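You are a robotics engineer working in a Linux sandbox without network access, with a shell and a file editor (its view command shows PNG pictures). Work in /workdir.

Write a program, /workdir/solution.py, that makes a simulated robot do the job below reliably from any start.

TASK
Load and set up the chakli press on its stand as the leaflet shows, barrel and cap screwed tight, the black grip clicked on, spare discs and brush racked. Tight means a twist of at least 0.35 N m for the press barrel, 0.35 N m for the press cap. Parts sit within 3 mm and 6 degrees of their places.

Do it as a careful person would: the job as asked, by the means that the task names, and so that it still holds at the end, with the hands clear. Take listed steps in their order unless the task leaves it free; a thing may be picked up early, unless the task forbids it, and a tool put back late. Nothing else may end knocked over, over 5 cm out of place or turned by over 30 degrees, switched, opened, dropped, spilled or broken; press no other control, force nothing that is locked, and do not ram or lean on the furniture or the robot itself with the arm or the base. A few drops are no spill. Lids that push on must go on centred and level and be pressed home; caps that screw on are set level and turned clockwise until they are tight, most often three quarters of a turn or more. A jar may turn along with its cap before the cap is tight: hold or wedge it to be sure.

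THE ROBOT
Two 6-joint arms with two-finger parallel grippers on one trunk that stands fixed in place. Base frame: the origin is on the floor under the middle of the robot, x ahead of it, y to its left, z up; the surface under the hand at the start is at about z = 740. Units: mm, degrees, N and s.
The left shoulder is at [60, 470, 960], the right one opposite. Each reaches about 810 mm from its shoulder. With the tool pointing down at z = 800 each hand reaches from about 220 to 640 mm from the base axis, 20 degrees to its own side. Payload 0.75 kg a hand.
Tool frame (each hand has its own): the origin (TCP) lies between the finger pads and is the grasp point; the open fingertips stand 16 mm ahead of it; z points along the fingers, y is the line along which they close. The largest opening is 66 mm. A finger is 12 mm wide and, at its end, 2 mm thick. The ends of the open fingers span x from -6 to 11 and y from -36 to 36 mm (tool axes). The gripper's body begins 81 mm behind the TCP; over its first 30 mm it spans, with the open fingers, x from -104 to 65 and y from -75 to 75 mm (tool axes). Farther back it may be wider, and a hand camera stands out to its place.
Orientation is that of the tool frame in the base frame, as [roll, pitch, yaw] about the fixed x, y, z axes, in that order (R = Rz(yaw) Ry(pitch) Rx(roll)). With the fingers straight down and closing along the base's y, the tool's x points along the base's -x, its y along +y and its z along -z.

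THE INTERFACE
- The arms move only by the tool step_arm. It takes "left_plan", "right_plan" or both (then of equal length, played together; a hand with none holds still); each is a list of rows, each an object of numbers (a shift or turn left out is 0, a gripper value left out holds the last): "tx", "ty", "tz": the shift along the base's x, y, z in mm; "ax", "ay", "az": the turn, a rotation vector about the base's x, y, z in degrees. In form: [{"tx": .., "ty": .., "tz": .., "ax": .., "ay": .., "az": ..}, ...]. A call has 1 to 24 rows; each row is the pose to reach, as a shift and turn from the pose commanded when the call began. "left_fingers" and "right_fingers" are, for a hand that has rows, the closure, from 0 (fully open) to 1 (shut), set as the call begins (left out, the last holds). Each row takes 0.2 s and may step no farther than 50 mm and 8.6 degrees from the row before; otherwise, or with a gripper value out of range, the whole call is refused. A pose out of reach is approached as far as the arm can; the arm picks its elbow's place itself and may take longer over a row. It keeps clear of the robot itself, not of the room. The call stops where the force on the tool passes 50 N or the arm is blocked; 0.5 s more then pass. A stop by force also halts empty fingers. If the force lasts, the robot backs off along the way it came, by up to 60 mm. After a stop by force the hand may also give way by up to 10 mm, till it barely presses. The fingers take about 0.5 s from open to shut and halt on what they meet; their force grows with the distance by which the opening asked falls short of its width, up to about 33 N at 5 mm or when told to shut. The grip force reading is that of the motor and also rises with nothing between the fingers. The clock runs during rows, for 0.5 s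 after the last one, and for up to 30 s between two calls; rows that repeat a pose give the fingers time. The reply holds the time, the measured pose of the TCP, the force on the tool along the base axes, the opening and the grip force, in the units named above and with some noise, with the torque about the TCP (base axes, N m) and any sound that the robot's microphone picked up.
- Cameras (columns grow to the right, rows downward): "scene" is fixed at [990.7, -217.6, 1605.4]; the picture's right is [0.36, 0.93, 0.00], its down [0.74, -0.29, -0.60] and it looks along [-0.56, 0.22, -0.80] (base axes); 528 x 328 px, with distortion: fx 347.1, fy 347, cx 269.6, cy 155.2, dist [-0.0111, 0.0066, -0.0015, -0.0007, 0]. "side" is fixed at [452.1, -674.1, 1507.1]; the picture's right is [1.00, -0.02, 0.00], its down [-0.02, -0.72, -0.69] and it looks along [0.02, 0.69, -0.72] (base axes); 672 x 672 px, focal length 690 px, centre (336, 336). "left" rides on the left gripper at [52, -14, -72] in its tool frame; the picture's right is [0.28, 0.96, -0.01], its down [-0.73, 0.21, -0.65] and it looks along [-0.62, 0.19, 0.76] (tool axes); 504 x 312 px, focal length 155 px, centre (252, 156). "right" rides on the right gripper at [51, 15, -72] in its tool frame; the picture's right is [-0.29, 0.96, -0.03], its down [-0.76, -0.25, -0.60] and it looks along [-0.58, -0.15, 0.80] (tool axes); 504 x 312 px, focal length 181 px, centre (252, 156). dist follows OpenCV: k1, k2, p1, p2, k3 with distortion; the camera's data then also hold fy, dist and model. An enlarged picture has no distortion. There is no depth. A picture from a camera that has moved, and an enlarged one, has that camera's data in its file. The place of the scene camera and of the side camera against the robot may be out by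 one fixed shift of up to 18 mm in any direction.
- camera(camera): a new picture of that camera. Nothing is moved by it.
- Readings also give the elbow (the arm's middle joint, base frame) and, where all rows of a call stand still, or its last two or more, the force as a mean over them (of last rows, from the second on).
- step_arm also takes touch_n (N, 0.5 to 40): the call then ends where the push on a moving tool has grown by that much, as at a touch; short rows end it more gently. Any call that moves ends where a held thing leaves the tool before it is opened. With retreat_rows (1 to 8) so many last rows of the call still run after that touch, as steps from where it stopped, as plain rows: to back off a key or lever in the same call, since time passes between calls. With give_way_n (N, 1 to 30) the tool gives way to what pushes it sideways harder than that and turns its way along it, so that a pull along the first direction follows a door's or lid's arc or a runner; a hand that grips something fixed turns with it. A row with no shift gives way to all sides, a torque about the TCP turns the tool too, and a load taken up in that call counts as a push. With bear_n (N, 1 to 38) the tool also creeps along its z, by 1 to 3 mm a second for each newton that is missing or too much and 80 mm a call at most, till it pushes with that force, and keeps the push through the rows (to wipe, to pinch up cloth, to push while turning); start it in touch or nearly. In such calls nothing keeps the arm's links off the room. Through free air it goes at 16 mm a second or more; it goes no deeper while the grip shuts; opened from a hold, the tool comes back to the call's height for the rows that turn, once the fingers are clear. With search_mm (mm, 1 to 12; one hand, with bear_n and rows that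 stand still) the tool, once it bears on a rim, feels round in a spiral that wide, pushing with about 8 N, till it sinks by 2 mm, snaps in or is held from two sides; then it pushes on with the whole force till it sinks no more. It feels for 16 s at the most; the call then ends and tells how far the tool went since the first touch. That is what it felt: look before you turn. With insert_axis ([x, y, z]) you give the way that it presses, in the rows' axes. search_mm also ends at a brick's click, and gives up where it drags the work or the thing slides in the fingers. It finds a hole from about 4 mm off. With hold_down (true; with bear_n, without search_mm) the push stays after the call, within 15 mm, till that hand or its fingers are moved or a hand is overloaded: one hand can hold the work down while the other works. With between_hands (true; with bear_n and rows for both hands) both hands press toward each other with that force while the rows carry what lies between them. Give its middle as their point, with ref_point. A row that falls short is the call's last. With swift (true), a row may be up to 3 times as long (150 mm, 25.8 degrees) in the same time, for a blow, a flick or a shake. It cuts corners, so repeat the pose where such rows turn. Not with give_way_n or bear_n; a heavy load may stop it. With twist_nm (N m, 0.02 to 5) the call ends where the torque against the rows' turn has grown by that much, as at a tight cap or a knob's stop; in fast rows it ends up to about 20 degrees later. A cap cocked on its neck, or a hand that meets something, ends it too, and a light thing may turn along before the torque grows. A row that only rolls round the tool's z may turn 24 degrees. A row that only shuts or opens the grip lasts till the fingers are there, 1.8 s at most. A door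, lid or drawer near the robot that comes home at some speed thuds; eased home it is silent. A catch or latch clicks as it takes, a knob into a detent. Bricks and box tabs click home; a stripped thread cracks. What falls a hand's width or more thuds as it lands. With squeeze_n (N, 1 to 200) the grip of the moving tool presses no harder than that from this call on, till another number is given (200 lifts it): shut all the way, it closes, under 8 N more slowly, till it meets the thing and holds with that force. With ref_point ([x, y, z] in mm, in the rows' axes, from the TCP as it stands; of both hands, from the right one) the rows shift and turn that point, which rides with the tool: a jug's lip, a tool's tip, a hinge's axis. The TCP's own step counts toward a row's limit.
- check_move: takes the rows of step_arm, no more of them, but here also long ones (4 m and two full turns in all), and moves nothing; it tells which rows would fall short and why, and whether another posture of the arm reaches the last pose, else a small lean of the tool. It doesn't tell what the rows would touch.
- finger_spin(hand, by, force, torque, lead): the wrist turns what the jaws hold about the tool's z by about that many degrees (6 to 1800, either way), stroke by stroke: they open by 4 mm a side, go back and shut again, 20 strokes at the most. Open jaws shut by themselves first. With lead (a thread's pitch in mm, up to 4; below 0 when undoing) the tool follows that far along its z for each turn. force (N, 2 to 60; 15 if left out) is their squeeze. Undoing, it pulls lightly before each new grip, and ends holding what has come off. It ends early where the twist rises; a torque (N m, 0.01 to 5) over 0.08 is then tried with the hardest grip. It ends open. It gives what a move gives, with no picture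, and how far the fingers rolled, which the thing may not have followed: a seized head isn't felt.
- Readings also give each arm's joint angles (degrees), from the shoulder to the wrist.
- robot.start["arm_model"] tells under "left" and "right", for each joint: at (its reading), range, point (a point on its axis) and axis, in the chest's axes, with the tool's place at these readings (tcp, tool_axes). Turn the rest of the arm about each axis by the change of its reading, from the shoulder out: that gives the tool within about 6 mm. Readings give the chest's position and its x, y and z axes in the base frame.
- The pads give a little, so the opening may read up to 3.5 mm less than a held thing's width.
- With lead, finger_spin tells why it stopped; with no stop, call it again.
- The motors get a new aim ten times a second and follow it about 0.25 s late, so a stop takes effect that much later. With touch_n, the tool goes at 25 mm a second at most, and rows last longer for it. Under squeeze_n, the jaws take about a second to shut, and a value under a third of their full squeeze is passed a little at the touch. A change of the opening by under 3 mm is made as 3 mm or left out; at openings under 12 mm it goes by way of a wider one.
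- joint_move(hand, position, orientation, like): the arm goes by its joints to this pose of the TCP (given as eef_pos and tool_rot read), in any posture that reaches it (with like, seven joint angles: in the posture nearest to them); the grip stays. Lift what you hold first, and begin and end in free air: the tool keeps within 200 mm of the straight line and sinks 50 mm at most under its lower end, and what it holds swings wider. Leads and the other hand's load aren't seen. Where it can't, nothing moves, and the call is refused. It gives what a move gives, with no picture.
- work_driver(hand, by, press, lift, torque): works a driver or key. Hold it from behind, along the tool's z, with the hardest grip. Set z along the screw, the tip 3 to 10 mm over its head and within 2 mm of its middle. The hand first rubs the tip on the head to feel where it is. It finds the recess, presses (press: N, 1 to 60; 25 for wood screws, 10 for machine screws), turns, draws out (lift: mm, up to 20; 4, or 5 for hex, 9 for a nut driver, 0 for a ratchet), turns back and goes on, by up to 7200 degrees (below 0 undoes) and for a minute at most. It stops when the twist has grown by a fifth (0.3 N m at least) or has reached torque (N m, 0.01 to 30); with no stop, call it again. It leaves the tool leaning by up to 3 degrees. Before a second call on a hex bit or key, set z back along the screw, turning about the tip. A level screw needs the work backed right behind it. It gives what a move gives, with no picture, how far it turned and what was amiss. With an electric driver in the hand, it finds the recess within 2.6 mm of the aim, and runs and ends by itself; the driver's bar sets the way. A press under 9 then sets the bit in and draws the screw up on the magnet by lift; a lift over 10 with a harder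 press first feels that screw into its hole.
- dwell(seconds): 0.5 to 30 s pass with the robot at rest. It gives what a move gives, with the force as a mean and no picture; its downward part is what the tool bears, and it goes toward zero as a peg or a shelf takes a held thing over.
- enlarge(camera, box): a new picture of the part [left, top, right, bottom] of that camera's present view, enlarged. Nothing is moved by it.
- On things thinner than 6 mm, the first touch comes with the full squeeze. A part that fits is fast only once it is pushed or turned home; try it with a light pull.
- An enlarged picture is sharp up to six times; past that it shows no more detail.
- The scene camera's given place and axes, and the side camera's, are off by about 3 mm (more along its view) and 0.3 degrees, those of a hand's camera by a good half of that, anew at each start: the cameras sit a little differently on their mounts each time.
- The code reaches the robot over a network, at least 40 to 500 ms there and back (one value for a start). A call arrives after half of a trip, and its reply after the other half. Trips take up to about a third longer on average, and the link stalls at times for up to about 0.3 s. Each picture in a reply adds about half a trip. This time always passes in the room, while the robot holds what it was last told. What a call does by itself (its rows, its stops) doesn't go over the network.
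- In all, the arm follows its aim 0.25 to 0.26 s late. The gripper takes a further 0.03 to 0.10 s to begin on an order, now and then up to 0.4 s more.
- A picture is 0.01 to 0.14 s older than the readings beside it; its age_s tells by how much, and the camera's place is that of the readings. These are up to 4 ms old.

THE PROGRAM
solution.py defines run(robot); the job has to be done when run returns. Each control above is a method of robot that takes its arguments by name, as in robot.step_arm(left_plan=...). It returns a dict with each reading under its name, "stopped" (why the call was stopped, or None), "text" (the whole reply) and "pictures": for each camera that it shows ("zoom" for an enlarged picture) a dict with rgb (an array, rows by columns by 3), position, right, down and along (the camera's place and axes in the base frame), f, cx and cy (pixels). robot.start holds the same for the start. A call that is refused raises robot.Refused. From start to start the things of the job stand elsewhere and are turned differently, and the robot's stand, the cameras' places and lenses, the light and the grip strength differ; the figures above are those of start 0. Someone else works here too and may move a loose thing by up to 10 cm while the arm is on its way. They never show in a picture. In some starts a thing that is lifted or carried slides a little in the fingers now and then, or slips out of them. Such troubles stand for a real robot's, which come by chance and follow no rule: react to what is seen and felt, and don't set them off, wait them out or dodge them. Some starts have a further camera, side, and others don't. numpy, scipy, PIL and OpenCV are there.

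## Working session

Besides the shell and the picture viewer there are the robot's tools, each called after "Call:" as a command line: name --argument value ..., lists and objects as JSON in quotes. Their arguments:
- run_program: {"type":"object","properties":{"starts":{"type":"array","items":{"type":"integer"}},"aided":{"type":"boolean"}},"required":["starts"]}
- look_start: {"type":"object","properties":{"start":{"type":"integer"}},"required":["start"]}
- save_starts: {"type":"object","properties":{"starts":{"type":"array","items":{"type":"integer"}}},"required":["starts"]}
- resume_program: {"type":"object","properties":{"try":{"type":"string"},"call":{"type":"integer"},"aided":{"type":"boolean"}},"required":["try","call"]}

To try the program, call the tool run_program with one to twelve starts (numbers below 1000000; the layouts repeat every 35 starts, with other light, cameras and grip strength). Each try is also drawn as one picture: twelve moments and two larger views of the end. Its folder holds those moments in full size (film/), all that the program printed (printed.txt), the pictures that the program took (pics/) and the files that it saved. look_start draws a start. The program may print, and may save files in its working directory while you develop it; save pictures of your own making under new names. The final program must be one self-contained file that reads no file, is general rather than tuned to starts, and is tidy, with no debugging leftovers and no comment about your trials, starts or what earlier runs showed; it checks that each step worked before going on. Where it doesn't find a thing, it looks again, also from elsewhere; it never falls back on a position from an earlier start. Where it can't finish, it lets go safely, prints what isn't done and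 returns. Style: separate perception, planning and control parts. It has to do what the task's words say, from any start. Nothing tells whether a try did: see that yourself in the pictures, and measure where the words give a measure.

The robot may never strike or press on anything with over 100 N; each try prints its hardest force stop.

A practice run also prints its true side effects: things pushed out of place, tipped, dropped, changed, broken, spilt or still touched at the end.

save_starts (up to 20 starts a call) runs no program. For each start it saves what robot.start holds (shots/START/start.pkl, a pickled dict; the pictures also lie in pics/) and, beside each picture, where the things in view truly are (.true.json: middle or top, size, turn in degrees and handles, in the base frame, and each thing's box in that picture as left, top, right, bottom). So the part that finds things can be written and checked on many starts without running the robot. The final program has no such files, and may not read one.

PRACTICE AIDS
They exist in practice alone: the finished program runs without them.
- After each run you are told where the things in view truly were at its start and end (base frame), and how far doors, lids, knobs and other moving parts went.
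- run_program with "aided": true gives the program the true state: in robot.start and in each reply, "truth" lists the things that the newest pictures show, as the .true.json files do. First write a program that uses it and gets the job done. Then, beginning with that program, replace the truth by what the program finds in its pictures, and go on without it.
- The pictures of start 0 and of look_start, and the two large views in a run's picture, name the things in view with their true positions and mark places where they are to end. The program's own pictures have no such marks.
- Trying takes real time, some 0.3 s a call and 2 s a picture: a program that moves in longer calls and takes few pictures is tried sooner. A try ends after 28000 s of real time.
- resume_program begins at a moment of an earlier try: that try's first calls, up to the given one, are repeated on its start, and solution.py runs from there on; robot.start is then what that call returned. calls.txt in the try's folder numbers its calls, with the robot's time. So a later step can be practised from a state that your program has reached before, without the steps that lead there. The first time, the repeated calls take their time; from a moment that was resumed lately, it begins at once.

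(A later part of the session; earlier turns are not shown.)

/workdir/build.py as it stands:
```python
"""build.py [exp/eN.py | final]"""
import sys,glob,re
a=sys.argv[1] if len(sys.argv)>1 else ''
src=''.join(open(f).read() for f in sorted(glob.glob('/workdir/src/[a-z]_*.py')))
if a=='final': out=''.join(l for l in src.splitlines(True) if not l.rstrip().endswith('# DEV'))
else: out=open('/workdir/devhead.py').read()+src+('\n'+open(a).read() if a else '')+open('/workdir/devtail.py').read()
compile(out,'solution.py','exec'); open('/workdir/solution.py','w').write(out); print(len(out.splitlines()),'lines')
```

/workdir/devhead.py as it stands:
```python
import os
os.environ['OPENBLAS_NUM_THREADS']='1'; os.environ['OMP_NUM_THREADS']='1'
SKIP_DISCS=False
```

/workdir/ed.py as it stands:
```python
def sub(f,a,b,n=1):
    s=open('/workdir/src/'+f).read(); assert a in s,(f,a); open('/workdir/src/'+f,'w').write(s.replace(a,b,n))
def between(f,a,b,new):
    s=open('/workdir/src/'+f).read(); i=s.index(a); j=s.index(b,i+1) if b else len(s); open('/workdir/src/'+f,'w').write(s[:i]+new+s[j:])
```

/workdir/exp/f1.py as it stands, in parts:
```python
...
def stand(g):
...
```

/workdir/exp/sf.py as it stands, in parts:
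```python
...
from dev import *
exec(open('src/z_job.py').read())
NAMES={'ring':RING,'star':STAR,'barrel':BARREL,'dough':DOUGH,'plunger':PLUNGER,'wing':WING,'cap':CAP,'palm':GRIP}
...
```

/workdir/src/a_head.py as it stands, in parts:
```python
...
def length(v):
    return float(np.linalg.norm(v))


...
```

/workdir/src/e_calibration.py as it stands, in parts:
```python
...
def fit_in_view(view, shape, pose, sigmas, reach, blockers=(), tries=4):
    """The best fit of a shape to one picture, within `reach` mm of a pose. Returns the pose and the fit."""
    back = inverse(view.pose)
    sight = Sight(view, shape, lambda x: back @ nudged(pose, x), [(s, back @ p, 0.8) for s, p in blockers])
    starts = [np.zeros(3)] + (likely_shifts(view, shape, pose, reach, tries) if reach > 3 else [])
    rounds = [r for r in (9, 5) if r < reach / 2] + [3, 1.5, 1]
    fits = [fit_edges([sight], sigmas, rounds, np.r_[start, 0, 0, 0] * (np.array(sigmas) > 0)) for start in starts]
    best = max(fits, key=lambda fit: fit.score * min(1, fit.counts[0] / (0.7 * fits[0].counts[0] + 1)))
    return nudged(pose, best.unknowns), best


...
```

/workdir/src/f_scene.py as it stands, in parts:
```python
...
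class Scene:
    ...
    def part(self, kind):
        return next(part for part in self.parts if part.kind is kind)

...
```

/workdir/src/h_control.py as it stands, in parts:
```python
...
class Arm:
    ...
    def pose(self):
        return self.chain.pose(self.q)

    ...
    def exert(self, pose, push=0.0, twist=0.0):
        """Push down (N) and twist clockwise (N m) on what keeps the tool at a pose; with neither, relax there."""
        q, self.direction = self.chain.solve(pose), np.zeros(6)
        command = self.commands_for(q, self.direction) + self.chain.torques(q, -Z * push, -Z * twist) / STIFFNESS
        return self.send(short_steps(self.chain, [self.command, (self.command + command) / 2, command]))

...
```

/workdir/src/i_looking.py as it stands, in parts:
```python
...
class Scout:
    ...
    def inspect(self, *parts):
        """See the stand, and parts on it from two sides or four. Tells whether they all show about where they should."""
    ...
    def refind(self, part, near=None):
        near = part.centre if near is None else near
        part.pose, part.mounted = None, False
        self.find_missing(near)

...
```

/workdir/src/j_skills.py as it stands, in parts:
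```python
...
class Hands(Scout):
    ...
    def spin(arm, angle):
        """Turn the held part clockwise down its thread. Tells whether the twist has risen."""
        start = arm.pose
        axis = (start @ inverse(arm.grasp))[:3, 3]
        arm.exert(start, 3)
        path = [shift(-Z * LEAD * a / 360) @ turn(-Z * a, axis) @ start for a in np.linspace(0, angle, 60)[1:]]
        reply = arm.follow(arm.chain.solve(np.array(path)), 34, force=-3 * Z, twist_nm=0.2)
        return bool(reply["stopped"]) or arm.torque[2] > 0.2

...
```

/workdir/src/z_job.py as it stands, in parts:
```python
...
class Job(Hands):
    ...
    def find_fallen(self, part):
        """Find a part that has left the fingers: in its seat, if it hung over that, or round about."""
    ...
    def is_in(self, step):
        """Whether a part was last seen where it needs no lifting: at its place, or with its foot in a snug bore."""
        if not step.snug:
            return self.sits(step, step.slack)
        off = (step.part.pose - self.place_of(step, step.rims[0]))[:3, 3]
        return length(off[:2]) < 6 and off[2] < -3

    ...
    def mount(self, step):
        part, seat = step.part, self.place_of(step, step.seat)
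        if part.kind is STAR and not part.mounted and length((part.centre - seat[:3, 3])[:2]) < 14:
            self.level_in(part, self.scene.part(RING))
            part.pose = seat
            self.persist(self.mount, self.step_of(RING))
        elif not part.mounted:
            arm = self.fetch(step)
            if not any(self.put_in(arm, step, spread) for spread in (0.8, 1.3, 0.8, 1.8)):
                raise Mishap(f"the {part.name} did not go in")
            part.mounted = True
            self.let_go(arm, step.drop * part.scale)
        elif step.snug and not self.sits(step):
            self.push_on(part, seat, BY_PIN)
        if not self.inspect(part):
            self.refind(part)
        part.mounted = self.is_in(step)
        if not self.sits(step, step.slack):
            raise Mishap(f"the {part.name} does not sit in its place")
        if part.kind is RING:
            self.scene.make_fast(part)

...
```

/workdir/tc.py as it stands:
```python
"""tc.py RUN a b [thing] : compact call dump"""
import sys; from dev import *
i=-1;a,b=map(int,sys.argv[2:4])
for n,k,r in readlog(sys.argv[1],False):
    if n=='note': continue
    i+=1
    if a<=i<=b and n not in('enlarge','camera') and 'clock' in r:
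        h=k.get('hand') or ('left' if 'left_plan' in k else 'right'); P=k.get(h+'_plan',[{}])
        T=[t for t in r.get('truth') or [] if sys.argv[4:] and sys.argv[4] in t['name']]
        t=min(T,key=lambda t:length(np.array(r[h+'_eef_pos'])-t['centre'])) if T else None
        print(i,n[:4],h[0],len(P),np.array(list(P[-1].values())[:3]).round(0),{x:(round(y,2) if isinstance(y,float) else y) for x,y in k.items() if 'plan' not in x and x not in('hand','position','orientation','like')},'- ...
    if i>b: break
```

```bash
cd /workdir && cat > e.py <<'EOF'
from ed import sub
sub('e_calibration.py','''    """The best fit of a shape to one picture, within `reach` mm of a pose. Returns the pose and the fit."""''',
'''    """The best fit of a shape to one picture, within `reach` mm of a pose and rather near. Returns pose and fit."""''')
sub('e_calibration.py','''    best = max(fits, key=lambda fit: fit.score * min(1, fit.counts[0] / (0.7 * fits[0].counts[0] + 1)))
''','''    best = max(fits, key=lambda fit: fit.score * min(1, fit.counts[0] / (0.7 * fits[0].counts[0] + 1))
               - 0.1 * min(1, length(fit.unknowns[:2]) / reach))
''')
sub('z_job.py','''        if not self.inspect(part):
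            self.refind(part)
        part.mounted = self.is_in(step)
        if not self.sits''','''        if not self.inspect(part):
            self.find_fallen(part)
        part.mounted = self.is_in(step)
        if not self.sits''')
sub('j_skills.py','''        """Turn the held part clockwise down its thread. Tells whether the twist has risen."""''',
'''        """Turn the held part clockwise down its thread, bearing on the stand. Tells whether the twist has risen."""''')
sub('j_skills.py','''        arm.exert(start, 3)
''','''        arm.exert(start, 5)
''')
sub('j_skills.py','''34, force=-3 * Z, twist_nm=0.2)''','''34, force=-7 * Z, twist_nm=0.2)''')
EOF
python e.py && grep -n "fit_in_view(" src/*.py | cut -c1-150; python tc.py runs/056_start205 519 524 barrel | cut -c1-170;  python tc.py runs/056_start216 400 440 barrel | grep -A0 twist | cut -c1-170
```

```text
src/e_calibration.py:14:def fit_in_view(view, shape, pose, sigmas, reach, blockers=(), tries=4):
src/e_calibration.py:36:    return max((fit_in_view(view, shape, pose, FREE, 20, tries=0) for _, pose in guesses[:14]),
src/e_calibration.py:81:        finds = [] if self.stand is None else [fit_in_view(view, shape, self.stand, FREE, 40, tries=5)]
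src/i_looking.py:176:        pose, fit = fit_in_view(view, scene.stand.shape, scene.stand.pose, [reach, reach, 1.5, 0, 0, reach / 2],
519 step l 4 [0. 0. 0.] {'left_fingers': 1.0, 'squeeze_n': 200} -> [353.7, 67.6, 850.1] F [0.4, -0.4, 4.1] gap 43.7 33.1  ([355.0, 68.0, 809.0], -144.0, 0)
520 step l 2 [ 2. -0.  5.] {} -> [353.7, 67.6, 850.1] F [1.3, -2.6, 3.1] gap 43.7 32.9  ([355.0, 68.0, 809.0], -144.0, 0)
521 step l 24 [ 1. -2. -6.] {'twist_nm': 0.2} -> [355.8, 66.2, 849.4] F [0.2, -0.8, 6.1] gap 43.7 33.1  ([355.0, 68.0, 808.0], 118.0, 0)
522 step l 24 [-1. -3. 12.] {'twist_nm': 0.2} -> [354.1, 64.5, 849.1] F [3.5, -6.4, -0.6] gap 43.7 32.9  ([355.0, 68.0, 808.0], 17.0, 0)
523 step l 24 [-0.  3. -1.] {'twist_nm': 0.2} -> [354.1, 68.5, 849.3] F [2.1, -3.6, -2.8] gap 43.7 33.0  ([356.0, 70.0, 808.0], -72.0, 0)
524 step l 2 [ 1.  1. -2.] {} -> [354.2, 68.5, 849.2] F [2.0, -3.7, 0.5] gap 43.7 32.8  ([356.0, 70.0, 808.0], -72.0, 0)
403 step r 24 [ 3.  3. -7.] {'twist_nm': 0.2} -> [397.9, -50.8, 867.0] F [-6.1, -8.4, 3.3] gap 47.6 33.1  ([398.0, -54.0, 822.0], -47.0, 0)
404 step r 23 [ 2. -2. 14.] {'twist_nm': 0.2} -> [399.7, -52.6, 866.5] F [2.8, 3.2, -0.5] gap 47.6 33.1  ([398.0, -54.0, 822.0], -143.0, 0)
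405 step r 23 [-3. -1. -1.] {'twist_nm': 0.2} -> [398.7, -54.6, 866.1] F [7.6, 8.9, 0.8] gap 47.6 33.0  ([398.0, -54.0, 821.0], 132.0, 0)
--
420 step r 24 [ 2.  3. -7.] {'twist_nm': 0.2} -> [397.3, -50.1, 864.7] F [-5.5, -5.6, 3.4] gap 47.3 33.1  ([398.0, -54.0, 820.0], 34.0, 0)
421 step r 23 [ 4. -2. 14.] {'twist_nm': 0.2} -> [400.2, -52.4, 864.4] F [2.4, 4.3, -3.2] gap 47.2 32.9  ([398.0, -54.0, 820.0], -63.0, 0)
422 step r 23 [-4. -2. -1.] {'twist_nm': 0.2} -> [399.0, -55.3, 863.7] F [5.9, 6.3, -1.4] gap 47.2 32.5  ([398.0, -54.0, 819.0], -148.0, 0)
--
437 step r 24 [ 2.  3. -7.] {'twist_nm': 0.2} -> [397.7, -50.2, 863.4] F [-4.7, -7.5, 3.5] gap 47.5 33.0  ([398.0, -54.0, 819.0], 114.0, 0)
438 step r 23 [ 4. -2. 13.] {'twist_nm': 0.2} -> [398.6, -49.3, 862.9] F [3.5, 4.2, 5.0] gap 46.9 31.4 in row 6 ( ([398.0, -54.0, 819.0], 99.0, 0)
```

```bash
cd /workdir; python build.py && python lint.py
```

```text
2830 lines
```

Call:
run_program --starts '[205,212,224,225,227,228,229,230,231,232,233,234]' --aided true

```text
start 205: the program ran to its end; ended at 1819 s after 905 calls; force stops 0; side effects: none; picture: runs/057_start205/film.png
truly, at the start (base frame, mm): press stand middle [420.0, 96.0, 763.0], turned -137.0 degrees; steel press disc middle [389.0, -230.0, 773.0], turned 86.0 degrees; steel press disc middle [417.0, -232.0, 773.0], turned 86.0 degrees; steel press disc middle [445.0, -234.0, 773.0], turned 86.0 degrees; steel press disc middle [473.0, -236.0, 773.0], turned 86.0 degrees; steel press disc middle [500.0, -238.0, 773.0], turned 86.0 degrees; steel press disc middle [528.0, -240.0, 773.0], turned 86.0 degrees; six sided press ring middle [520.0, 267.0, 761.0], turned -40.0 degrees; brass star disc middle [355.0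, -145.0, 762.0], turned -87.0 degrees; dough roll middle [566.0, 482.0, 768.0], turned -178.0 degrees; press plunger middle [474.0, 440.0, 794.0], turned -48.0 degrees; steel wing grip middle [345.0, 353.0, 763.0], turned 115.0 degrees; blue disc brush middle [508.0, -132.0, 792.0], turned -66.0 degrees; press barrel middle [518.0, 371.0, 777.0], turned 109.0 degrees; press cap middle [422.0, 257.0, 766.0], turned -171.0 degrees; black palm grip middle [444.0, -118.0, 765.0], turned 116.0 degrees
truly, at the end (base frame, mm): press stand middle [363.0, 48.0, 763.0], turned -145.0 degrees; steel press disc middle [441.0, 50.0, 774.0], turned 125.0 degrees; steel press disc middle [419.0, 35.0, 774.0], turned 125.0 degrees; steel press disc middle [398.0, 20.0, 774.0], turned 125.0 degrees; steel press disc middle [377.0, 5.0, 774.0], turned 125.0 degrees; steel press disc middle [356.0, -10.0, 774.0], turned 125.0 degrees; steel press disc middle [334.0, -24.0, 774.0], turned 125.0 degrees; six sided press ring middle [346.0, 71.0, 767.0], turned -26.0 degrees; brass star disc middle [347.0, 70.0, 766.0], turned 113.0 degrees; dough roll middle [345.0, 70.0, 794.0], turned 119.0 degrees; press plunger middle [347.0, 71.0, 862.0], turned -104.0 degrees; steel wing grip middle [347.0, 71.0, 835.0], turned 36.0 degrees; blue disc brush middle [274.0, 45.0, 805.0], turned -101.0 degrees; press barrel middle [346.0, 71.0, 808.0], turned -18.0 degrees; press cap middle [346.0, 71.0, 850.0], turned 99.0 degrees; black palm grip middle [347.0, 71.0, 902.0], turned 170.0 degrees

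start 212: the program ran to its end; ended at 1520 s after 871 calls; force stops 0; side effects: none; picture: runs/057_start212/film.png
truly, at the start (base frame, mm): press stand middle [503.0, 11.0, 772.0], turned -75.0 degrees; steel press disc middle [439.0, -303.0, 783.0], turned 97.0 degrees; steel press disc middle [469.0, -300.0, 783.0], turned 97.0 degrees; steel press disc middle [498.0, -296.0, 783.0], turned 97.0 degrees; steel press disc middle [527.0, -293.0, 783.0], turned 97.0 degrees; steel press disc middle [557.0, -289.0, 783.0], turned 97.0 degrees; steel press disc middle [586.0, -286.0, 783.0], turned 97.0 degrees; six sided press ring middle [534.0, 209.0, 771.0], turned 1.0 degrees; brass star disc middle [390.0, -221.0, 771.0], turned 82.0 degrees; dough roll middle [452.0, 305.0, 791.0], turned -38.0 degrees; press plunger middle [427.0, 475.0, 761.0], turned 55.0 degrees; steel wing grip middle [335.0, 267.0, 773.0], turned -95.0 degrees; blue disc brush middle [543.0, -181.0, 803.0], turned 61.0 degrees; press barrel middle [552.0, 359.0, 788.0], turned 67.0 degrees; press cap middle [420.0, 217.0, 776.0], turned 43.0 degrees; black palm grip middle [347.0, -54.0, 763.0], turned -108.0 degrees
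truly, at the end (base frame, mm): press stand middle [365.0, -15.0, 772.0], turned -67.0 degrees; steel press disc middle [380.0, 67.0, 783.0], turned -157.0 degrees; steel press disc middle [390.0, 41.0, 783.0], turned -157.0 degrees; steel press disc middle [401.0, 15.0, 783.0], turned -157.0 degrees; steel press disc middle [411.0, -10.0, 783.0], turned -157.0 degrees; steel press disc middle [423.0, -36.0, 783.0], turned 23.0 degrees; steel press disc middle [435.0, -61.0, 783.0], turned 23.0 degrees; six sided press ring middle [338.0, -27.0, 777.0], turned -9.0 degrees; brass star disc middle [338.0, -27.0, 775.0], turned 91.0 degrees; dough roll middle [338.0, -28.0, 805.0], turned -115.0 degrees; press plunger middle [338.0, -27.0, 877.0], turned 61.0 degrees; steel wing grip middle [338.0, -26.0, 848.0], turned 111.0 degrees; blue disc brush middle [349.0, -107.0, 817.0], turned 94.0 degrees; press barrel middle [338.0, -27.0, 820.0], turned -75.0 degrees; press cap middle [338.0, -27.0, 865.0], turned -176.0 degrees; black palm grip middle [338.0, -27.0, 920.0], turned -125.0 degrees

start 224: the program ran to its end; ended at 1405 s after 847 calls; force stops 0; side effects: none; picture: runs/057_start224/film.png
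truly, at the start (base frame, mm): press stand middle [510.0, 1.0, 771.0], turned -84.0 degrees; steel press disc middle [374.0, -279.0, 782.0], turned 90.0 degrees; steel press disc middle [403.0, -279.0, 782.0], turned 90.0 degrees; steel press disc middle [432.0, -279.0, 782.0], turned 90.0 degrees; steel press disc middle [462.0, -279.0, 782.0], turned 90.0 degrees; steel press disc middle [491.0, -279.0, 782.0], turned 90.0 degrees; steel press disc middle [521.0, -279.0, 782.0], turned 90.0 degrees; six sided press ring middle [575.0, 250.0, 770.0], turned -23.0 degrees; brass star disc middle [332.0, -185.0, 770.0], turned 91.0 degrees; dough roll middle [506.0, 411.0, 790.0], turned -59.0 degrees; press plunger middle [496.0, 319.0, 804.0], turned -118.0 degrees; steel wing grip middle [379.0, 315.0, 772.0], turned 106.0 degrees; blue disc brush middle [493.0, -200.0, 802.0], turned -6.0 degrees; press barrel middle [616.0, 336.0, 787.0], turned -68.0 degrees; press cap middle [482.0, 231.0, 775.0], turned 129.0 degrees; black palm grip middle [377.0, 16.0, 762.0], turned 67.0 degrees
truly, at the end (base frame, mm): press stand middle [356.0, 7.0, 771.0], turned -82.0 degrees; steel press disc middle [399.0, 27.0, 782.0], turned -172.0 degrees; steel press disc middle [401.0, 0.0, 782.0], turned -172.0 degrees; steel press disc middle [405.0, -27.0, 782.0], turned -172.0 degrees; steel press disc middle [408.0, -55.0, 782.0], turned -172.0 degrees; six sided press ring middle [326.0, 3.0, 776.0], turned -24.0 degrees; brass star disc middle [327.0, 3.0, 774.0], turned 96.0 degrees; dough roll middle [326.0, 4.0, 804.0], turned -90.0 degrees; press plunger middle [327.0, 3.0, 875.0], turned -171.0 degrees; steel wing grip middle [326.0, 3.0, 847.0], turned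 -81.0 degrees; blue disc brush middle [316.0, -77.0, 816.0], turned 33.0 degrees; press barrel middle [326.0, 3.0, 819.0], turned -68.0 degrees; press cap middle [326.0, 3.0, 864.0], turned -10.0 degrees; black palm grip middle [327.0, 3.0, 918.0], turned 85.0 degrees; napkin middle [324.0, -647.0, 763.0], its own corners [[372.0, -600.0, 749.0], [396.0, -685.0, 768.0], [351.0, -758.0, 749.0], [216.0, -568.0, 749.0]], 38% lying open; press parts board middle [485.0, 313.0, 759.0], turned -93.0 degrees

start 225: the program ran to its end; ended at 1956 s after 1041 calls; force stops 0; side effects: press dough broken; picture: runs/057_start225/film.png
truly, at the start (base frame, mm): press stand middle [555.0, -114.0, 756.0], turned -1.0 degrees; steel press disc middle [427.0, -414.0, 767.0], turned 97.0 degrees; steel press disc middle [476.0, -394.0, 768.0], turned 98.0 degrees; steel press disc middle [507.0, -390.0, 768.0], turned 98.0 degrees; steel press disc middle [537.0, -386.0, 768.0], turned 98.0 degrees; steel press disc middle [568.0, -381.0, 768.0], turned 98.0 degrees; steel press disc middle [618.0, -360.0, 767.0], turned 103.0 degrees; six sided press ring middle [583.0, 154.0, 754.0], turned -3.0 degrees; brass star disc middle [394.0, -310.0, 755.0], turned 107.0 degrees; dough roll middle [382.0, 313.0, 774.0], turned 62.0 degrees; press plunger middle [650.0, 292.0, 777.0], turned 4.0 degrees; steel wing grip middle [379.0, 200.0, 756.0], turned 114.0 degrees; blue disc brush middle [570.0, -284.0, 788.0], turned -69.0 degrees; press barrel middle [574.0, 313.0, 772.0], turned 93.0 degrees; press cap middle [568.0, 18.0, 746.0], turned -82.0 degrees; black palm grip middle [472.0, -303.0, 758.0], turned 108.0 degrees
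truly, at the end (base frame, mm): press stand middle [419.0, -61.0, 756.0], turned -9.0 degrees; steel press disc middle [355.0, -3.0, 768.0], turned 81.0 degrees; steel press disc middle [383.0, -8.0, 768.0], turned 81.0 degrees; steel press disc middle [412.0, -13.0, 768.0], turned 81.0 degrees; steel press disc middle [441.0, -15.0, 767.0], turned 81.0 degrees; steel press disc middle [469.0, -19.0, 768.0], turned 82.0 degrees; steel press disc middle [498.0, -26.0, 768.0], turned 81.0 degrees; six sided press ring middle [414.0, -92.0, 761.0], turned -131.0 degrees; brass star disc middle [414.0, -92.0, 759.0], turned 126.0 degrees; dough roll middle [415.0, -91.0, 786.0], turned -125.0 degrees; press plunger middle [414.0, -92.0, 857.0], turned -87.0 degrees; steel wing grip middle [414.0, -92.0, 836.0], turned -8.0 degrees; blue disc brush middle [570.0, -284.0, 788.0], turned -69.0 degrees; press barrel middle [414.0, -92.0, 806.0], turned 144.0 degrees; press cap middle [414.0, -92.0, 854.0], turned 97.0 degrees; black palm grip middle [711.0, 84.0, 753.0], turned 160.0 degrees
Stopped, because the black grip cannot be reached. Not done: black grip, brush.

start 227: the program ran to its end; ended at 1502 s after 888 calls; force stops 0; side effects: none; picture: runs/057_start227/film.png
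truly, at the start (base frame, mm): press stand middle [448.0, -31.0, 766.0], turned 104.0 degrees; steel press disc middle [412.0, -315.0, 778.0], turned 87.0 degrees; steel press disc middle [442.0, -317.0, 778.0], turned 87.0 degrees; steel press disc middle [472.0, -318.0, 778.0], turned 87.0 degrees; steel press disc middle [502.0, -320.0, 778.0], turned 87.0 degrees; steel press disc middle [531.0, -321.0, 778.0], turned 87.0 degrees; steel press disc middle [561.0, -322.0, 778.0], turned 87.0 degrees; six sided press ring middle [534.0, 193.0, 765.0], turned 89.0 degrees; brass star disc middle [381.0, -225.0, 766.0], turned 116.0 degrees; dough roll middle [629.0, 345.0, 761.0], turned 94.0 degrees; press plunger middle [436.0, 320.0, 800.0], turned 110.0 degrees; steel wing grip middle [334.0, 224.0, 768.0], turned 85.0 degrees; blue disc brush middle [541.0, -243.0, 798.0], turned -96.0 degrees; press barrel middle [500.0, 331.0, 781.0], turned 167.0 degrees; press cap middle [450.0, 151.0, 770.0], turned 45.0 degrees; black palm grip middle [453.0, -210.0, 769.0], turned 25.0 degrees
truly, at the end (base frame, mm): press stand middle [354.0, -24.0, 766.0], turned 111.0 degrees; steel press disc middle [336.0, -106.0, 778.0], turned 21.0 degrees; steel press disc middle [326.0, -80.0, 778.0], turned 21.0 degrees; steel press disc middle [316.0, -54.0, 778.0], turned 21.0 degrees; steel press disc middle [306.0, -28.0, 778.0], turned 21.0 degrees; steel press disc middle [296.0, -2.0, 778.0], turned 21.0 degrees; steel press disc middle [286.0, 24.0, 778.0], turned -159.0 degrees; six sided press ring middle [382.0, -14.0, 771.0], turned 50.0 degrees; brass star disc middle [381.0, -14.0, 770.0], turned 78.0 degrees; dough roll middle [381.0, -11.0, 800.0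], turned -119.0 degrees; press plunger middle [382.0, -14.0, 872.0], turned 41.0 degrees; steel wing grip middle [382.0, -13.0, 843.0], turned -67.0 degrees; blue disc brush middle [374.0, 68.0, 812.0], turned -74.0 degrees; press barrel middle [382.0, -14.0, 814.0], turned -6.0 degrees; press cap middle [382.0, -14.0, 860.0], turned -50.0 degrees; black palm grip middle [382.0, -14.0, 915.0], turned 17.0 degrees

start 228: the program ran to its end; ended at 1852 s after 1078 calls; force stops 0; side effects: none; picture: runs/057_start228/film.png
truly, at the start (base frame, mm): press stand middle [479.0, 46.0, 771.0], turned 160.0 degrees; steel press disc middle [455.0, -244.0, 782.0], turned 90.0 degrees; steel press disc middle [486.0, -244.0, 782.0], turned 90.0 degrees; steel press disc middle [517.0, -245.0, 782.0], turned 90.0 degrees; steel press disc middle [548.0, -245.0, 782.0], turned 90.0 degrees; steel press disc middle [579.0, -245.0, 782.0], turned 90.0 degrees; steel press disc middle [610.0, -245.0, 782.0], turned 90.0 degrees; six sided press ring middle [582.0, 254.0, 768.0], turned -97.0 degrees; brass star disc middle [411.0, -152.0, 770.0], turned 123.0 degrees; dough roll middle [470.0, 299.0, 788.0], turned -138.0 degrees; press plunger middle [365.0, 411.0, 804.0], turned 107.0 degrees; steel wing grip middle [376.0, 308.0, 769.0], turned 109.0 degrees; blue disc brush middle [588.0, -175.0, 803.0], turned -15.0 degrees; press barrel middle [579.0, 421.0, 786.0], turned 176.0 degrees; press cap middle [479.0, 206.0, 773.0], turned -130.0 degrees; black palm grip middle [514.0, -144.0, 773.0], turned 108.0 degrees
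truly, at the end (base frame, mm): press stand middle [428.0, 52.0, 771.0], turned 162.0 degrees; steel press disc middle [483.0, -16.0, 783.0], turned 72.0 degrees; steel press disc middle [455.0, -7.0, 783.0], turned 72.0 degrees; steel press disc middle [428.0, 3.0, 783.0], turned 72.0 degrees; steel press disc middle [400.0, 12.0, 783.0], turned 72.0 degrees; steel press disc middle [372.0, 19.0, 783.0], turned 72.0 degrees; steel press disc middle [344.0, 27.0, 782.0], turned -108.0 degrees; six sided press ring middle [437.0, 81.0, 776.0], turned 162.0 degrees; brass star disc middle [436.0, 81.0, 774.0], turned 49.0 degrees; dough roll middle [438.0, 83.0, 805.0], turned -127.0 degrees; press plunger middle [438.0, 82.0, 881.0], turned 115.0 degrees; steel wing grip middle [438.0, 81.0, 851.0], turned 164.0 degrees; blue disc brush middle [366.0, 129.0, 818.0], turned -144.0 degrees; press barrel middle [437.0, 81.0, 821.0], turned -72.0 degrees; press cap middle [437.0, 81.0, 869.0], turned 98.0 degrees; black palm grip middle [438.0, 82.0, 926.0], turned 162.0 degrees

start 229: the program ran to its end; ended at 1754 s after 823 calls; force stops 0; side effects: none; picture: runs/057_start229/film.png
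truly, at the start (base frame, mm): press stand middle [455.0, -23.0, 770.0], turned 4.0 degrees; steel press disc middle [400.0, -317.0, 782.0], turned 98.0 degrees; steel press disc middle [431.0, -313.0, 782.0], turned 98.0 degrees; steel press disc middle [462.0, -309.0, 782.0], turned 98.0 degrees; steel press disc middle [493.0, -304.0, 782.0], turned 98.0 degrees; steel press disc middle [524.0, -300.0, 782.0], turned 98.0 degrees; steel press disc middle [555.0, -296.0, 782.0], turned 98.0 degrees; six sided press ring middle [490.0, 113.0, 756.0], turned 175.0 degrees; brass star disc middle [345.0, -231.0, 770.0], turned -100.0 degrees; dough roll middle [370.0, 396.0, 788.0], turned 147.0 degrees; press plunger middle [402.0, 318.0, 804.0], turned -28.0 degrees; steel wing grip middle [329.0, 280.0, 769.0], turned -101.0 degrees; blue disc brush middle [526.0, -202.0, 803.0], turned -155.0 degrees; press barrel middle [510.0, 308.0, 786.0], turned 18.0 degrees; press cap middle [443.0, 194.0, 773.0], turned 47.0 degrees; black palm grip middle [423.0, -228.0, 773.0], turned 33.0 degrees
truly, at the end (base frame, mm): press stand middle [375.0, -5.0, 770.0], turned 0.0 degrees; steel press disc middle [302.0, 42.0, 782.0], turned 90.0 degrees; steel press disc middle [332.0, 42.0, 782.0], turned 90.0 degrees; steel press disc middle [362.0, 44.0, 782.0], turned 90.0 degrees; steel press disc middle [391.0, 43.0, 782.0], turned 90.0 degrees; steel press disc middle [419.0, 41.0, 782.0], turned 89.0 degrees; steel press disc middle [449.0, 41.0, 782.0], turned 89.0 degrees; six sided press ring middle [375.0, -37.0, 776.0], turned 178.0 degrees; brass star disc middle [375.0, -36.0, 774.0], turned -96.0 degrees; dough roll middle [374.0, -38.0, 805.0], turned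 155.0 degrees; press plunger middle [375.0, -37.0, 881.0], turned -10.0 degrees; steel wing grip middle [375.0, -36.0, 851.0], turned 2.0 degrees; blue disc brush middle [458.0, -60.0, 818.0], turned -67.0 degrees; press barrel middle [375.0, -37.0, 821.0], turned 33.0 degrees; press cap middle [375.0, -37.0, 868.0], turned 23.0 degrees; black palm grip middle [375.0, -37.0, 926.0], turned 22.0 degrees

start 230: the program ran to its end; ended at 1467 s after 841 calls; force stops 0; side effects: none; picture: runs/057_start230/film.png
truly, at the start (base frame, mm): press stand middle [502.0, -1.0, 762.0], turned -101.0 degrees; steel press disc middle [373.0, -282.0, 773.0], turned 84.0 degrees; steel press disc middle [404.0, -285.0, 773.0], turned 84.0 degrees; steel press disc middle [435.0, -288.0, 773.0], turned 84.0 degrees; steel press disc middle [466.0, -292.0, 773.0], turned 84.0 degrees; steel press disc middle [496.0, -295.0, 773.0], turned 84.0 degrees; steel press disc middle [527.0, -298.0, 773.0], turned 84.0 degrees; six sided press ring middle [548.0, 229.0, 759.0], turned -94.0 degrees; brass star disc middle [342.0, -179.0, 761.0], turned -112.0 degrees; dough roll middle [425.0, 324.0, 780.0], turned 88.0 degrees; press plunger middle [500.0, 282.0, 795.0], turned 3.0 degrees; steel wing grip middle [342.0, 274.0, 761.0], turned 75.0 degrees; blue disc brush middle [504.0, -204.0, 794.0], turned 95.0 degrees; press barrel middle [567.0, 404.0, 772.0], turned 43.0 degrees; press cap middle [467.0, 194.0, 764.0], turned -33.0 degrees; black palm grip middle [434.0, -205.0, 764.0], turned -24.0 degrees
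truly, at the end (base frame, mm): press stand middle [354.0, 6.0, 762.0], turned -103.0 degrees; steel press disc middle [415.0, 66.0, 774.0], turned 167.0 degrees; steel press disc middle [409.0, 38.0, 774.0], turned 167.0 degrees; steel press disc middle [404.0, 9.0, 774.0], turned 167.0 degrees; steel press disc middle [398.0, -19.0, 774.0], turned 167.0 degrees; steel press disc middle [390.0, -47.0, 773.0], turned 168.0 degrees; steel press disc middle [384.0, -75.0, 774.0], turned 167.0 degrees; six sided press ring middle [324.0, 13.0, 767.0], turned -105.0 degrees; brass star disc middle [324.0, 12.0, 765.0], turned -57.0 degrees; dough roll middle [324.0, 12.0, 796.0], turned 44.0 degrees; press plunger middle [324.0, 13.0, 871.0], turned -31.0 degrees; steel wing grip middle [324.0, 12.0, 842.0], turned 77.0 degrees; blue disc brush middle [284.0, -63.0, 809.0], turned 112.0 degrees; press barrel middle [324.0, 13.0, 812.0], turned 94.0 degrees; press cap middle [324.0, 13.0, 859.0], turned -54.0 degrees; black palm grip middle [324.0, 13.0, 916.0], turned 37.0 degrees

start 231: the program ran to its end; ended at 1534 s after 894 calls; force stops 0; side effects: none; picture: runs/057_start231/film.png
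truly, at the start (base frame, mm): press stand middle [498.0, 115.0, 769.0], turned -102.0 degrees; steel press disc middle [398.0, -228.0, 780.0], turned 87.0 degrees; steel press disc middle [455.0, -215.0, 780.0], turned 99.0 degrees; steel press disc middle [484.0, -210.0, 780.0], turned 99.0 degrees; steel press disc middle [512.0, -206.0, 780.0], turned 99.0 degrees; steel press disc middle [541.0, -201.0, 780.0], turned 99.0 degrees; steel press disc middle [589.0, -180.0, 780.0], turned 103.0 degrees; six sided press ring middle [519.0, 302.0, 768.0], turned 57.0 degrees; brass star disc middle [370.0, -138.0, 768.0], turned -100.0 degrees; dough roll middle [415.0, 363.0, 788.0], turned -160.0 degrees; press plunger middle [474.0, 410.0, 802.0], turned -87.0 degrees; steel wing grip middle [319.0, 366.0, 771.0], turned 89.0 degrees; blue disc brush middle [540.0, -91.0, 800.0], turned 133.0 degrees; press barrel middle [560.0, 405.0, 785.0], turned 109.0 degrees; press cap middle [416.0, 297.0, 773.0], turned 159.0 degrees; black palm grip middle [448.0, -135.0, 772.0], turned -59.0 degrees
truly, at the end (base frame, mm): press stand middle [364.0, 47.0, 769.0], turned -99.0 degrees; steel press disc middle [420.0, 106.0, 780.0], turned 172.0 degrees; steel press disc middle [415.0, 80.0, 780.0], turned 171.0 degrees; steel press disc middle [409.0, 53.0, 780.0], turned 171.0 degrees; steel press disc middle [406.0, 26.0, 780.0], turned 171.0 degrees; steel press disc middle [402.0, 0.0, 780.0], turned 171.0 degrees; steel press disc middle [397.0, -26.0, 780.0], turned 171.0 degrees; six sided press ring middle [336.0, 51.0, 774.0], turned 19.0 degrees; brass star disc middle [336.0, 50.0, 772.0], turned 68.0 degrees; dough roll middle [334.0, 50.0, 801.0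], turned 160.0 degrees; press plunger middle [336.0, 52.0, 871.0], turned -138.0 degrees; steel wing grip middle [336.0, 51.0, 844.0], turned 80.0 degrees; blue disc brush middle [303.0, -21.0, 813.0], turned 144.0 degrees; press barrel middle [336.0, 51.0, 816.0], turned -56.0 degrees; press cap middle [336.0, 51.0, 860.0], turned 42.0 degrees; black palm grip middle [336.0, 52.0, 913.0], turned -82.0 degrees

start 232: the program ran to its end; ended at 1358 s after 793 calls; force stops 0; side effects: none; picture: runs/057_start232/film.png
truly, at the start (base frame, mm): press stand middle [412.0, -26.0, 756.0], turned -44.0 degrees; steel press disc middle [417.0, -340.0, 767.0], turned 95.0 degrees; steel press disc middle [465.0, -350.0, 767.0], turned 94.0 degrees; steel press disc middle [493.0, -348.0, 767.0], turned 94.0 degrees; steel press disc middle [522.0, -346.0, 767.0], turned 94.0 degrees; steel press disc middle [550.0, -344.0, 767.0], turned 94.0 degrees; steel press disc middle [597.0, -333.0, 767.0], turned 96.0 degrees; six sided press ring middle [537.0, 141.0, 754.0], turned -149.0 degrees; brass star disc middle [395.0, -265.0, 755.0], turned 118.0 degrees; dough roll middle [479.0, 413.0, 751.0], turned 176.0 degrees; press plunger middle [434.0, 249.0, 787.0], turned -81.0 degrees; steel wing grip middle [355.0, 235.0, 756.0], turned 87.0 degrees; blue disc brush middle [570.0, -243.0, 786.0], turned -149.0 degrees; press barrel middle [590.0, 372.0, 766.0], turned 44.0 degrees; press cap middle [462.0, 171.0, 759.0], turned 76.0 degrees; black palm grip middle [465.0, -271.0, 758.0], turned -55.0 degrees
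truly, at the end (base frame, mm): press stand middle [412.0, -26.0, 756.0], turned -44.0 degrees; steel press disc middle [395.0, 52.0, 767.0], turned 46.0 degrees; steel press disc middle [414.0, 34.0, 767.0], turned 46.0 degrees; steel press disc middle [434.0, 15.0, 767.0], turned 45.0 degrees; steel press disc middle [453.0, -3.0, 767.0], turned 46.0 degrees; steel press disc middle [472.0, -22.0, 767.0], turned 46.0 degrees; steel press disc middle [489.0, -41.0, 767.0], turned 46.0 degrees; six sided press ring middle [392.0, -46.0, 761.0], turned -166.0 degrees; brass star disc middle [392.0, -46.0, 759.0], turned 174.0 degrees; dough roll middle [392.0, -47.0, 788.0], turned 120.0 degrees; press plunger middle [392.0, -47.0, 857.0], turned -168.0 degrees; steel wing grip middle [392.0, -46.0, 829.0], turned -44.0 degrees; blue disc brush middle [432.0, -114.0, 799.0], turned -83.0 degrees; press barrel middle [392.0, -46.0, 802.0], turned 117.0 degrees; press cap middle [392.0, -46.0, 845.0], turned 71.0 degrees; black palm grip middle [392.0, -47.0, 898.0], turned -49.0 degrees

start 233: the program ran to its end; ended at 1679 s after 854 calls; force stops 0; side effects: none; picture: runs/057_start233/film.png
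truly, at the start (base frame, mm): press stand middle [525.0, -94.0, 769.0], turned -174.0 degrees; steel press disc middle [432.0, -389.0, 781.0], turned 79.0 degrees; steel press disc middle [462.0, -395.0, 781.0], turned 79.0 degrees; steel press disc middle [492.0, -400.0, 781.0], turned 79.0 degrees; steel press disc middle [522.0, -406.0, 781.0], turned 79.0 degrees; steel press disc middle [552.0, -412.0, 781.0], turned 79.0 degrees; steel press disc middle [582.0, -417.0, 781.0], turned 79.0 degrees; six sided press ring middle [566.0, 129.0, 767.0], turned 71.0 degrees; brass star disc middle [405.0, -290.0, 769.0], turned -103.0 degrees; dough roll middle [466.0, 309.0, 787.0], turned -79.0 degrees; press plunger middle [549.0, 328.0, 803.0], turned 44.0 degrees; steel wing grip middle [361.0, 231.0, 768.0], turned 67.0 degrees; blue disc brush middle [576.0, -337.0, 802.0], turned 104.0 degrees; press barrel middle [640.0, 277.0, 780.0], turned -7.0 degrees; press cap middle [510.0, 37.0, 760.0], turned 94.0 degrees; black palm grip middle [495.0, -316.0, 772.0], turned -18.0 degrees
truly, at the end (base frame, mm): press stand middle [417.0, -89.0, 769.0], turned -163.0 degrees; steel press disc middle [499.0, -115.0, 781.0], turned 107.0 degrees; steel press disc middle [472.0, -123.0, 781.0], turned 107.0 degrees; steel press disc middle [444.0, -130.0, 781.0], turned 107.0 degrees; steel press disc middle [417.0, -139.0, 781.0], turned 107.0 degrees; steel press disc middle [389.0, -146.0, 781.0], turned 107.0 degrees; steel press disc middle [362.0, -155.0, 781.0], turned 107.0 degrees; six sided press ring middle [408.0, -60.0, 775.0], turned 15.0 degrees; brass star disc middle [408.0, -60.0, 773.0], turned -80.0 degrees; dough roll middle [407.0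, -58.0, 804.0], turned 133.0 degrees; press plunger middle [408.0, -60.0, 878.0], turned 42.0 degrees; steel wing grip middle [408.0, -60.0, 848.0], turned -162.0 degrees; blue disc brush middle [323.0, -62.0, 816.0], turned 90.0 degrees; press barrel middle [408.0, -60.0, 819.0], turned 130.0 degrees; press cap middle [408.0, -60.0, 866.0], turned 157.0 degrees; black palm grip middle [408.0, -60.0, 923.0], turned -12.0 degrees

start 234: the program ran to its end; ended at 1433 s after 836 calls; force stops 0; side effects: none; picture: runs/057_start234/film.png
truly, at the start (base frame, mm): press stand middle [466.0, -42.0, 764.0], turned -11.0 degrees; steel press disc middle [402.0, -321.0, 774.0], turned 82.0 degrees; steel press disc middle [430.0, -325.0, 774.0], turned 82.0 degrees; steel press disc middle [458.0, -329.0, 774.0], turned 82.0 degrees; steel press disc middle [486.0, -333.0, 774.0], turned 82.0 degrees; steel press disc middle [514.0, -337.0, 774.0], turned 82.0 degrees; steel press disc middle [542.0, -341.0, 774.0], turned 82.0 degrees; six sided press ring middle [522.0, 180.0, 762.0], turned 31.0 degrees; brass star disc middle [378.0, -224.0, 763.0], turned 73.0 degrees; dough roll middle [437.0, 339.0, 781.0], turned 115.0 degrees; press plunger middle [478.0, 244.0, 795.0], turned 50.0 degrees; steel wing grip middle [336.0, 244.0, 764.0], turned -98.0 degrees; blue disc brush middle [518.0, -248.0, 793.0], turned 165.0 degrees; press barrel middle [519.0, 379.0, 774.0], turned 51.0 degrees; press cap middle [428.0, 177.0, 767.0], turned 97.0 degrees; black palm grip middle [436.0, -239.0, 766.0], turned 78.0 degrees
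truly, at the end (base frame, mm): press stand middle [390.0, -22.0, 764.0], turned -21.0 degrees; steel press disc middle [344.0, 41.0, 774.0], turned 69.0 degrees; steel press disc middle [369.0, 33.0, 774.0], turned 69.0 degrees; steel press disc middle [393.0, 23.0, 774.0], turned 69.0 degrees; steel press disc middle [418.0, 14.0, 774.0], turned 69.0 degrees; steel press disc middle [442.0, 3.0, 774.0], turned 69.0 degrees; steel press disc middle [466.0, -7.0, 774.0], turned 69.0 degrees; six sided press ring middle [380.0, -49.0, 768.0], turned -143.0 degrees; brass star disc middle [380.0, -49.0, 767.0], turned 126.0 degrees; dough roll middle [379.0, -48.0, 795.0], turned -75.0 degrees; press plunger middle [380.0, -49.0, 864.0], turned -23.0 degrees; steel wing grip middle [380.0, -49.0, 836.0], turned -19.0 degrees; blue disc brush middle [443.0, -95.0, 806.0], turned -116.0 degrees; press barrel middle [380.0, -49.0, 809.0], turned -93.0 degrees; press cap middle [380.0, -49.0, 852.0], turned -31.0 degrees; black palm grip middle [380.0, -49.0, 905.0], turned 138.0 degrees
```

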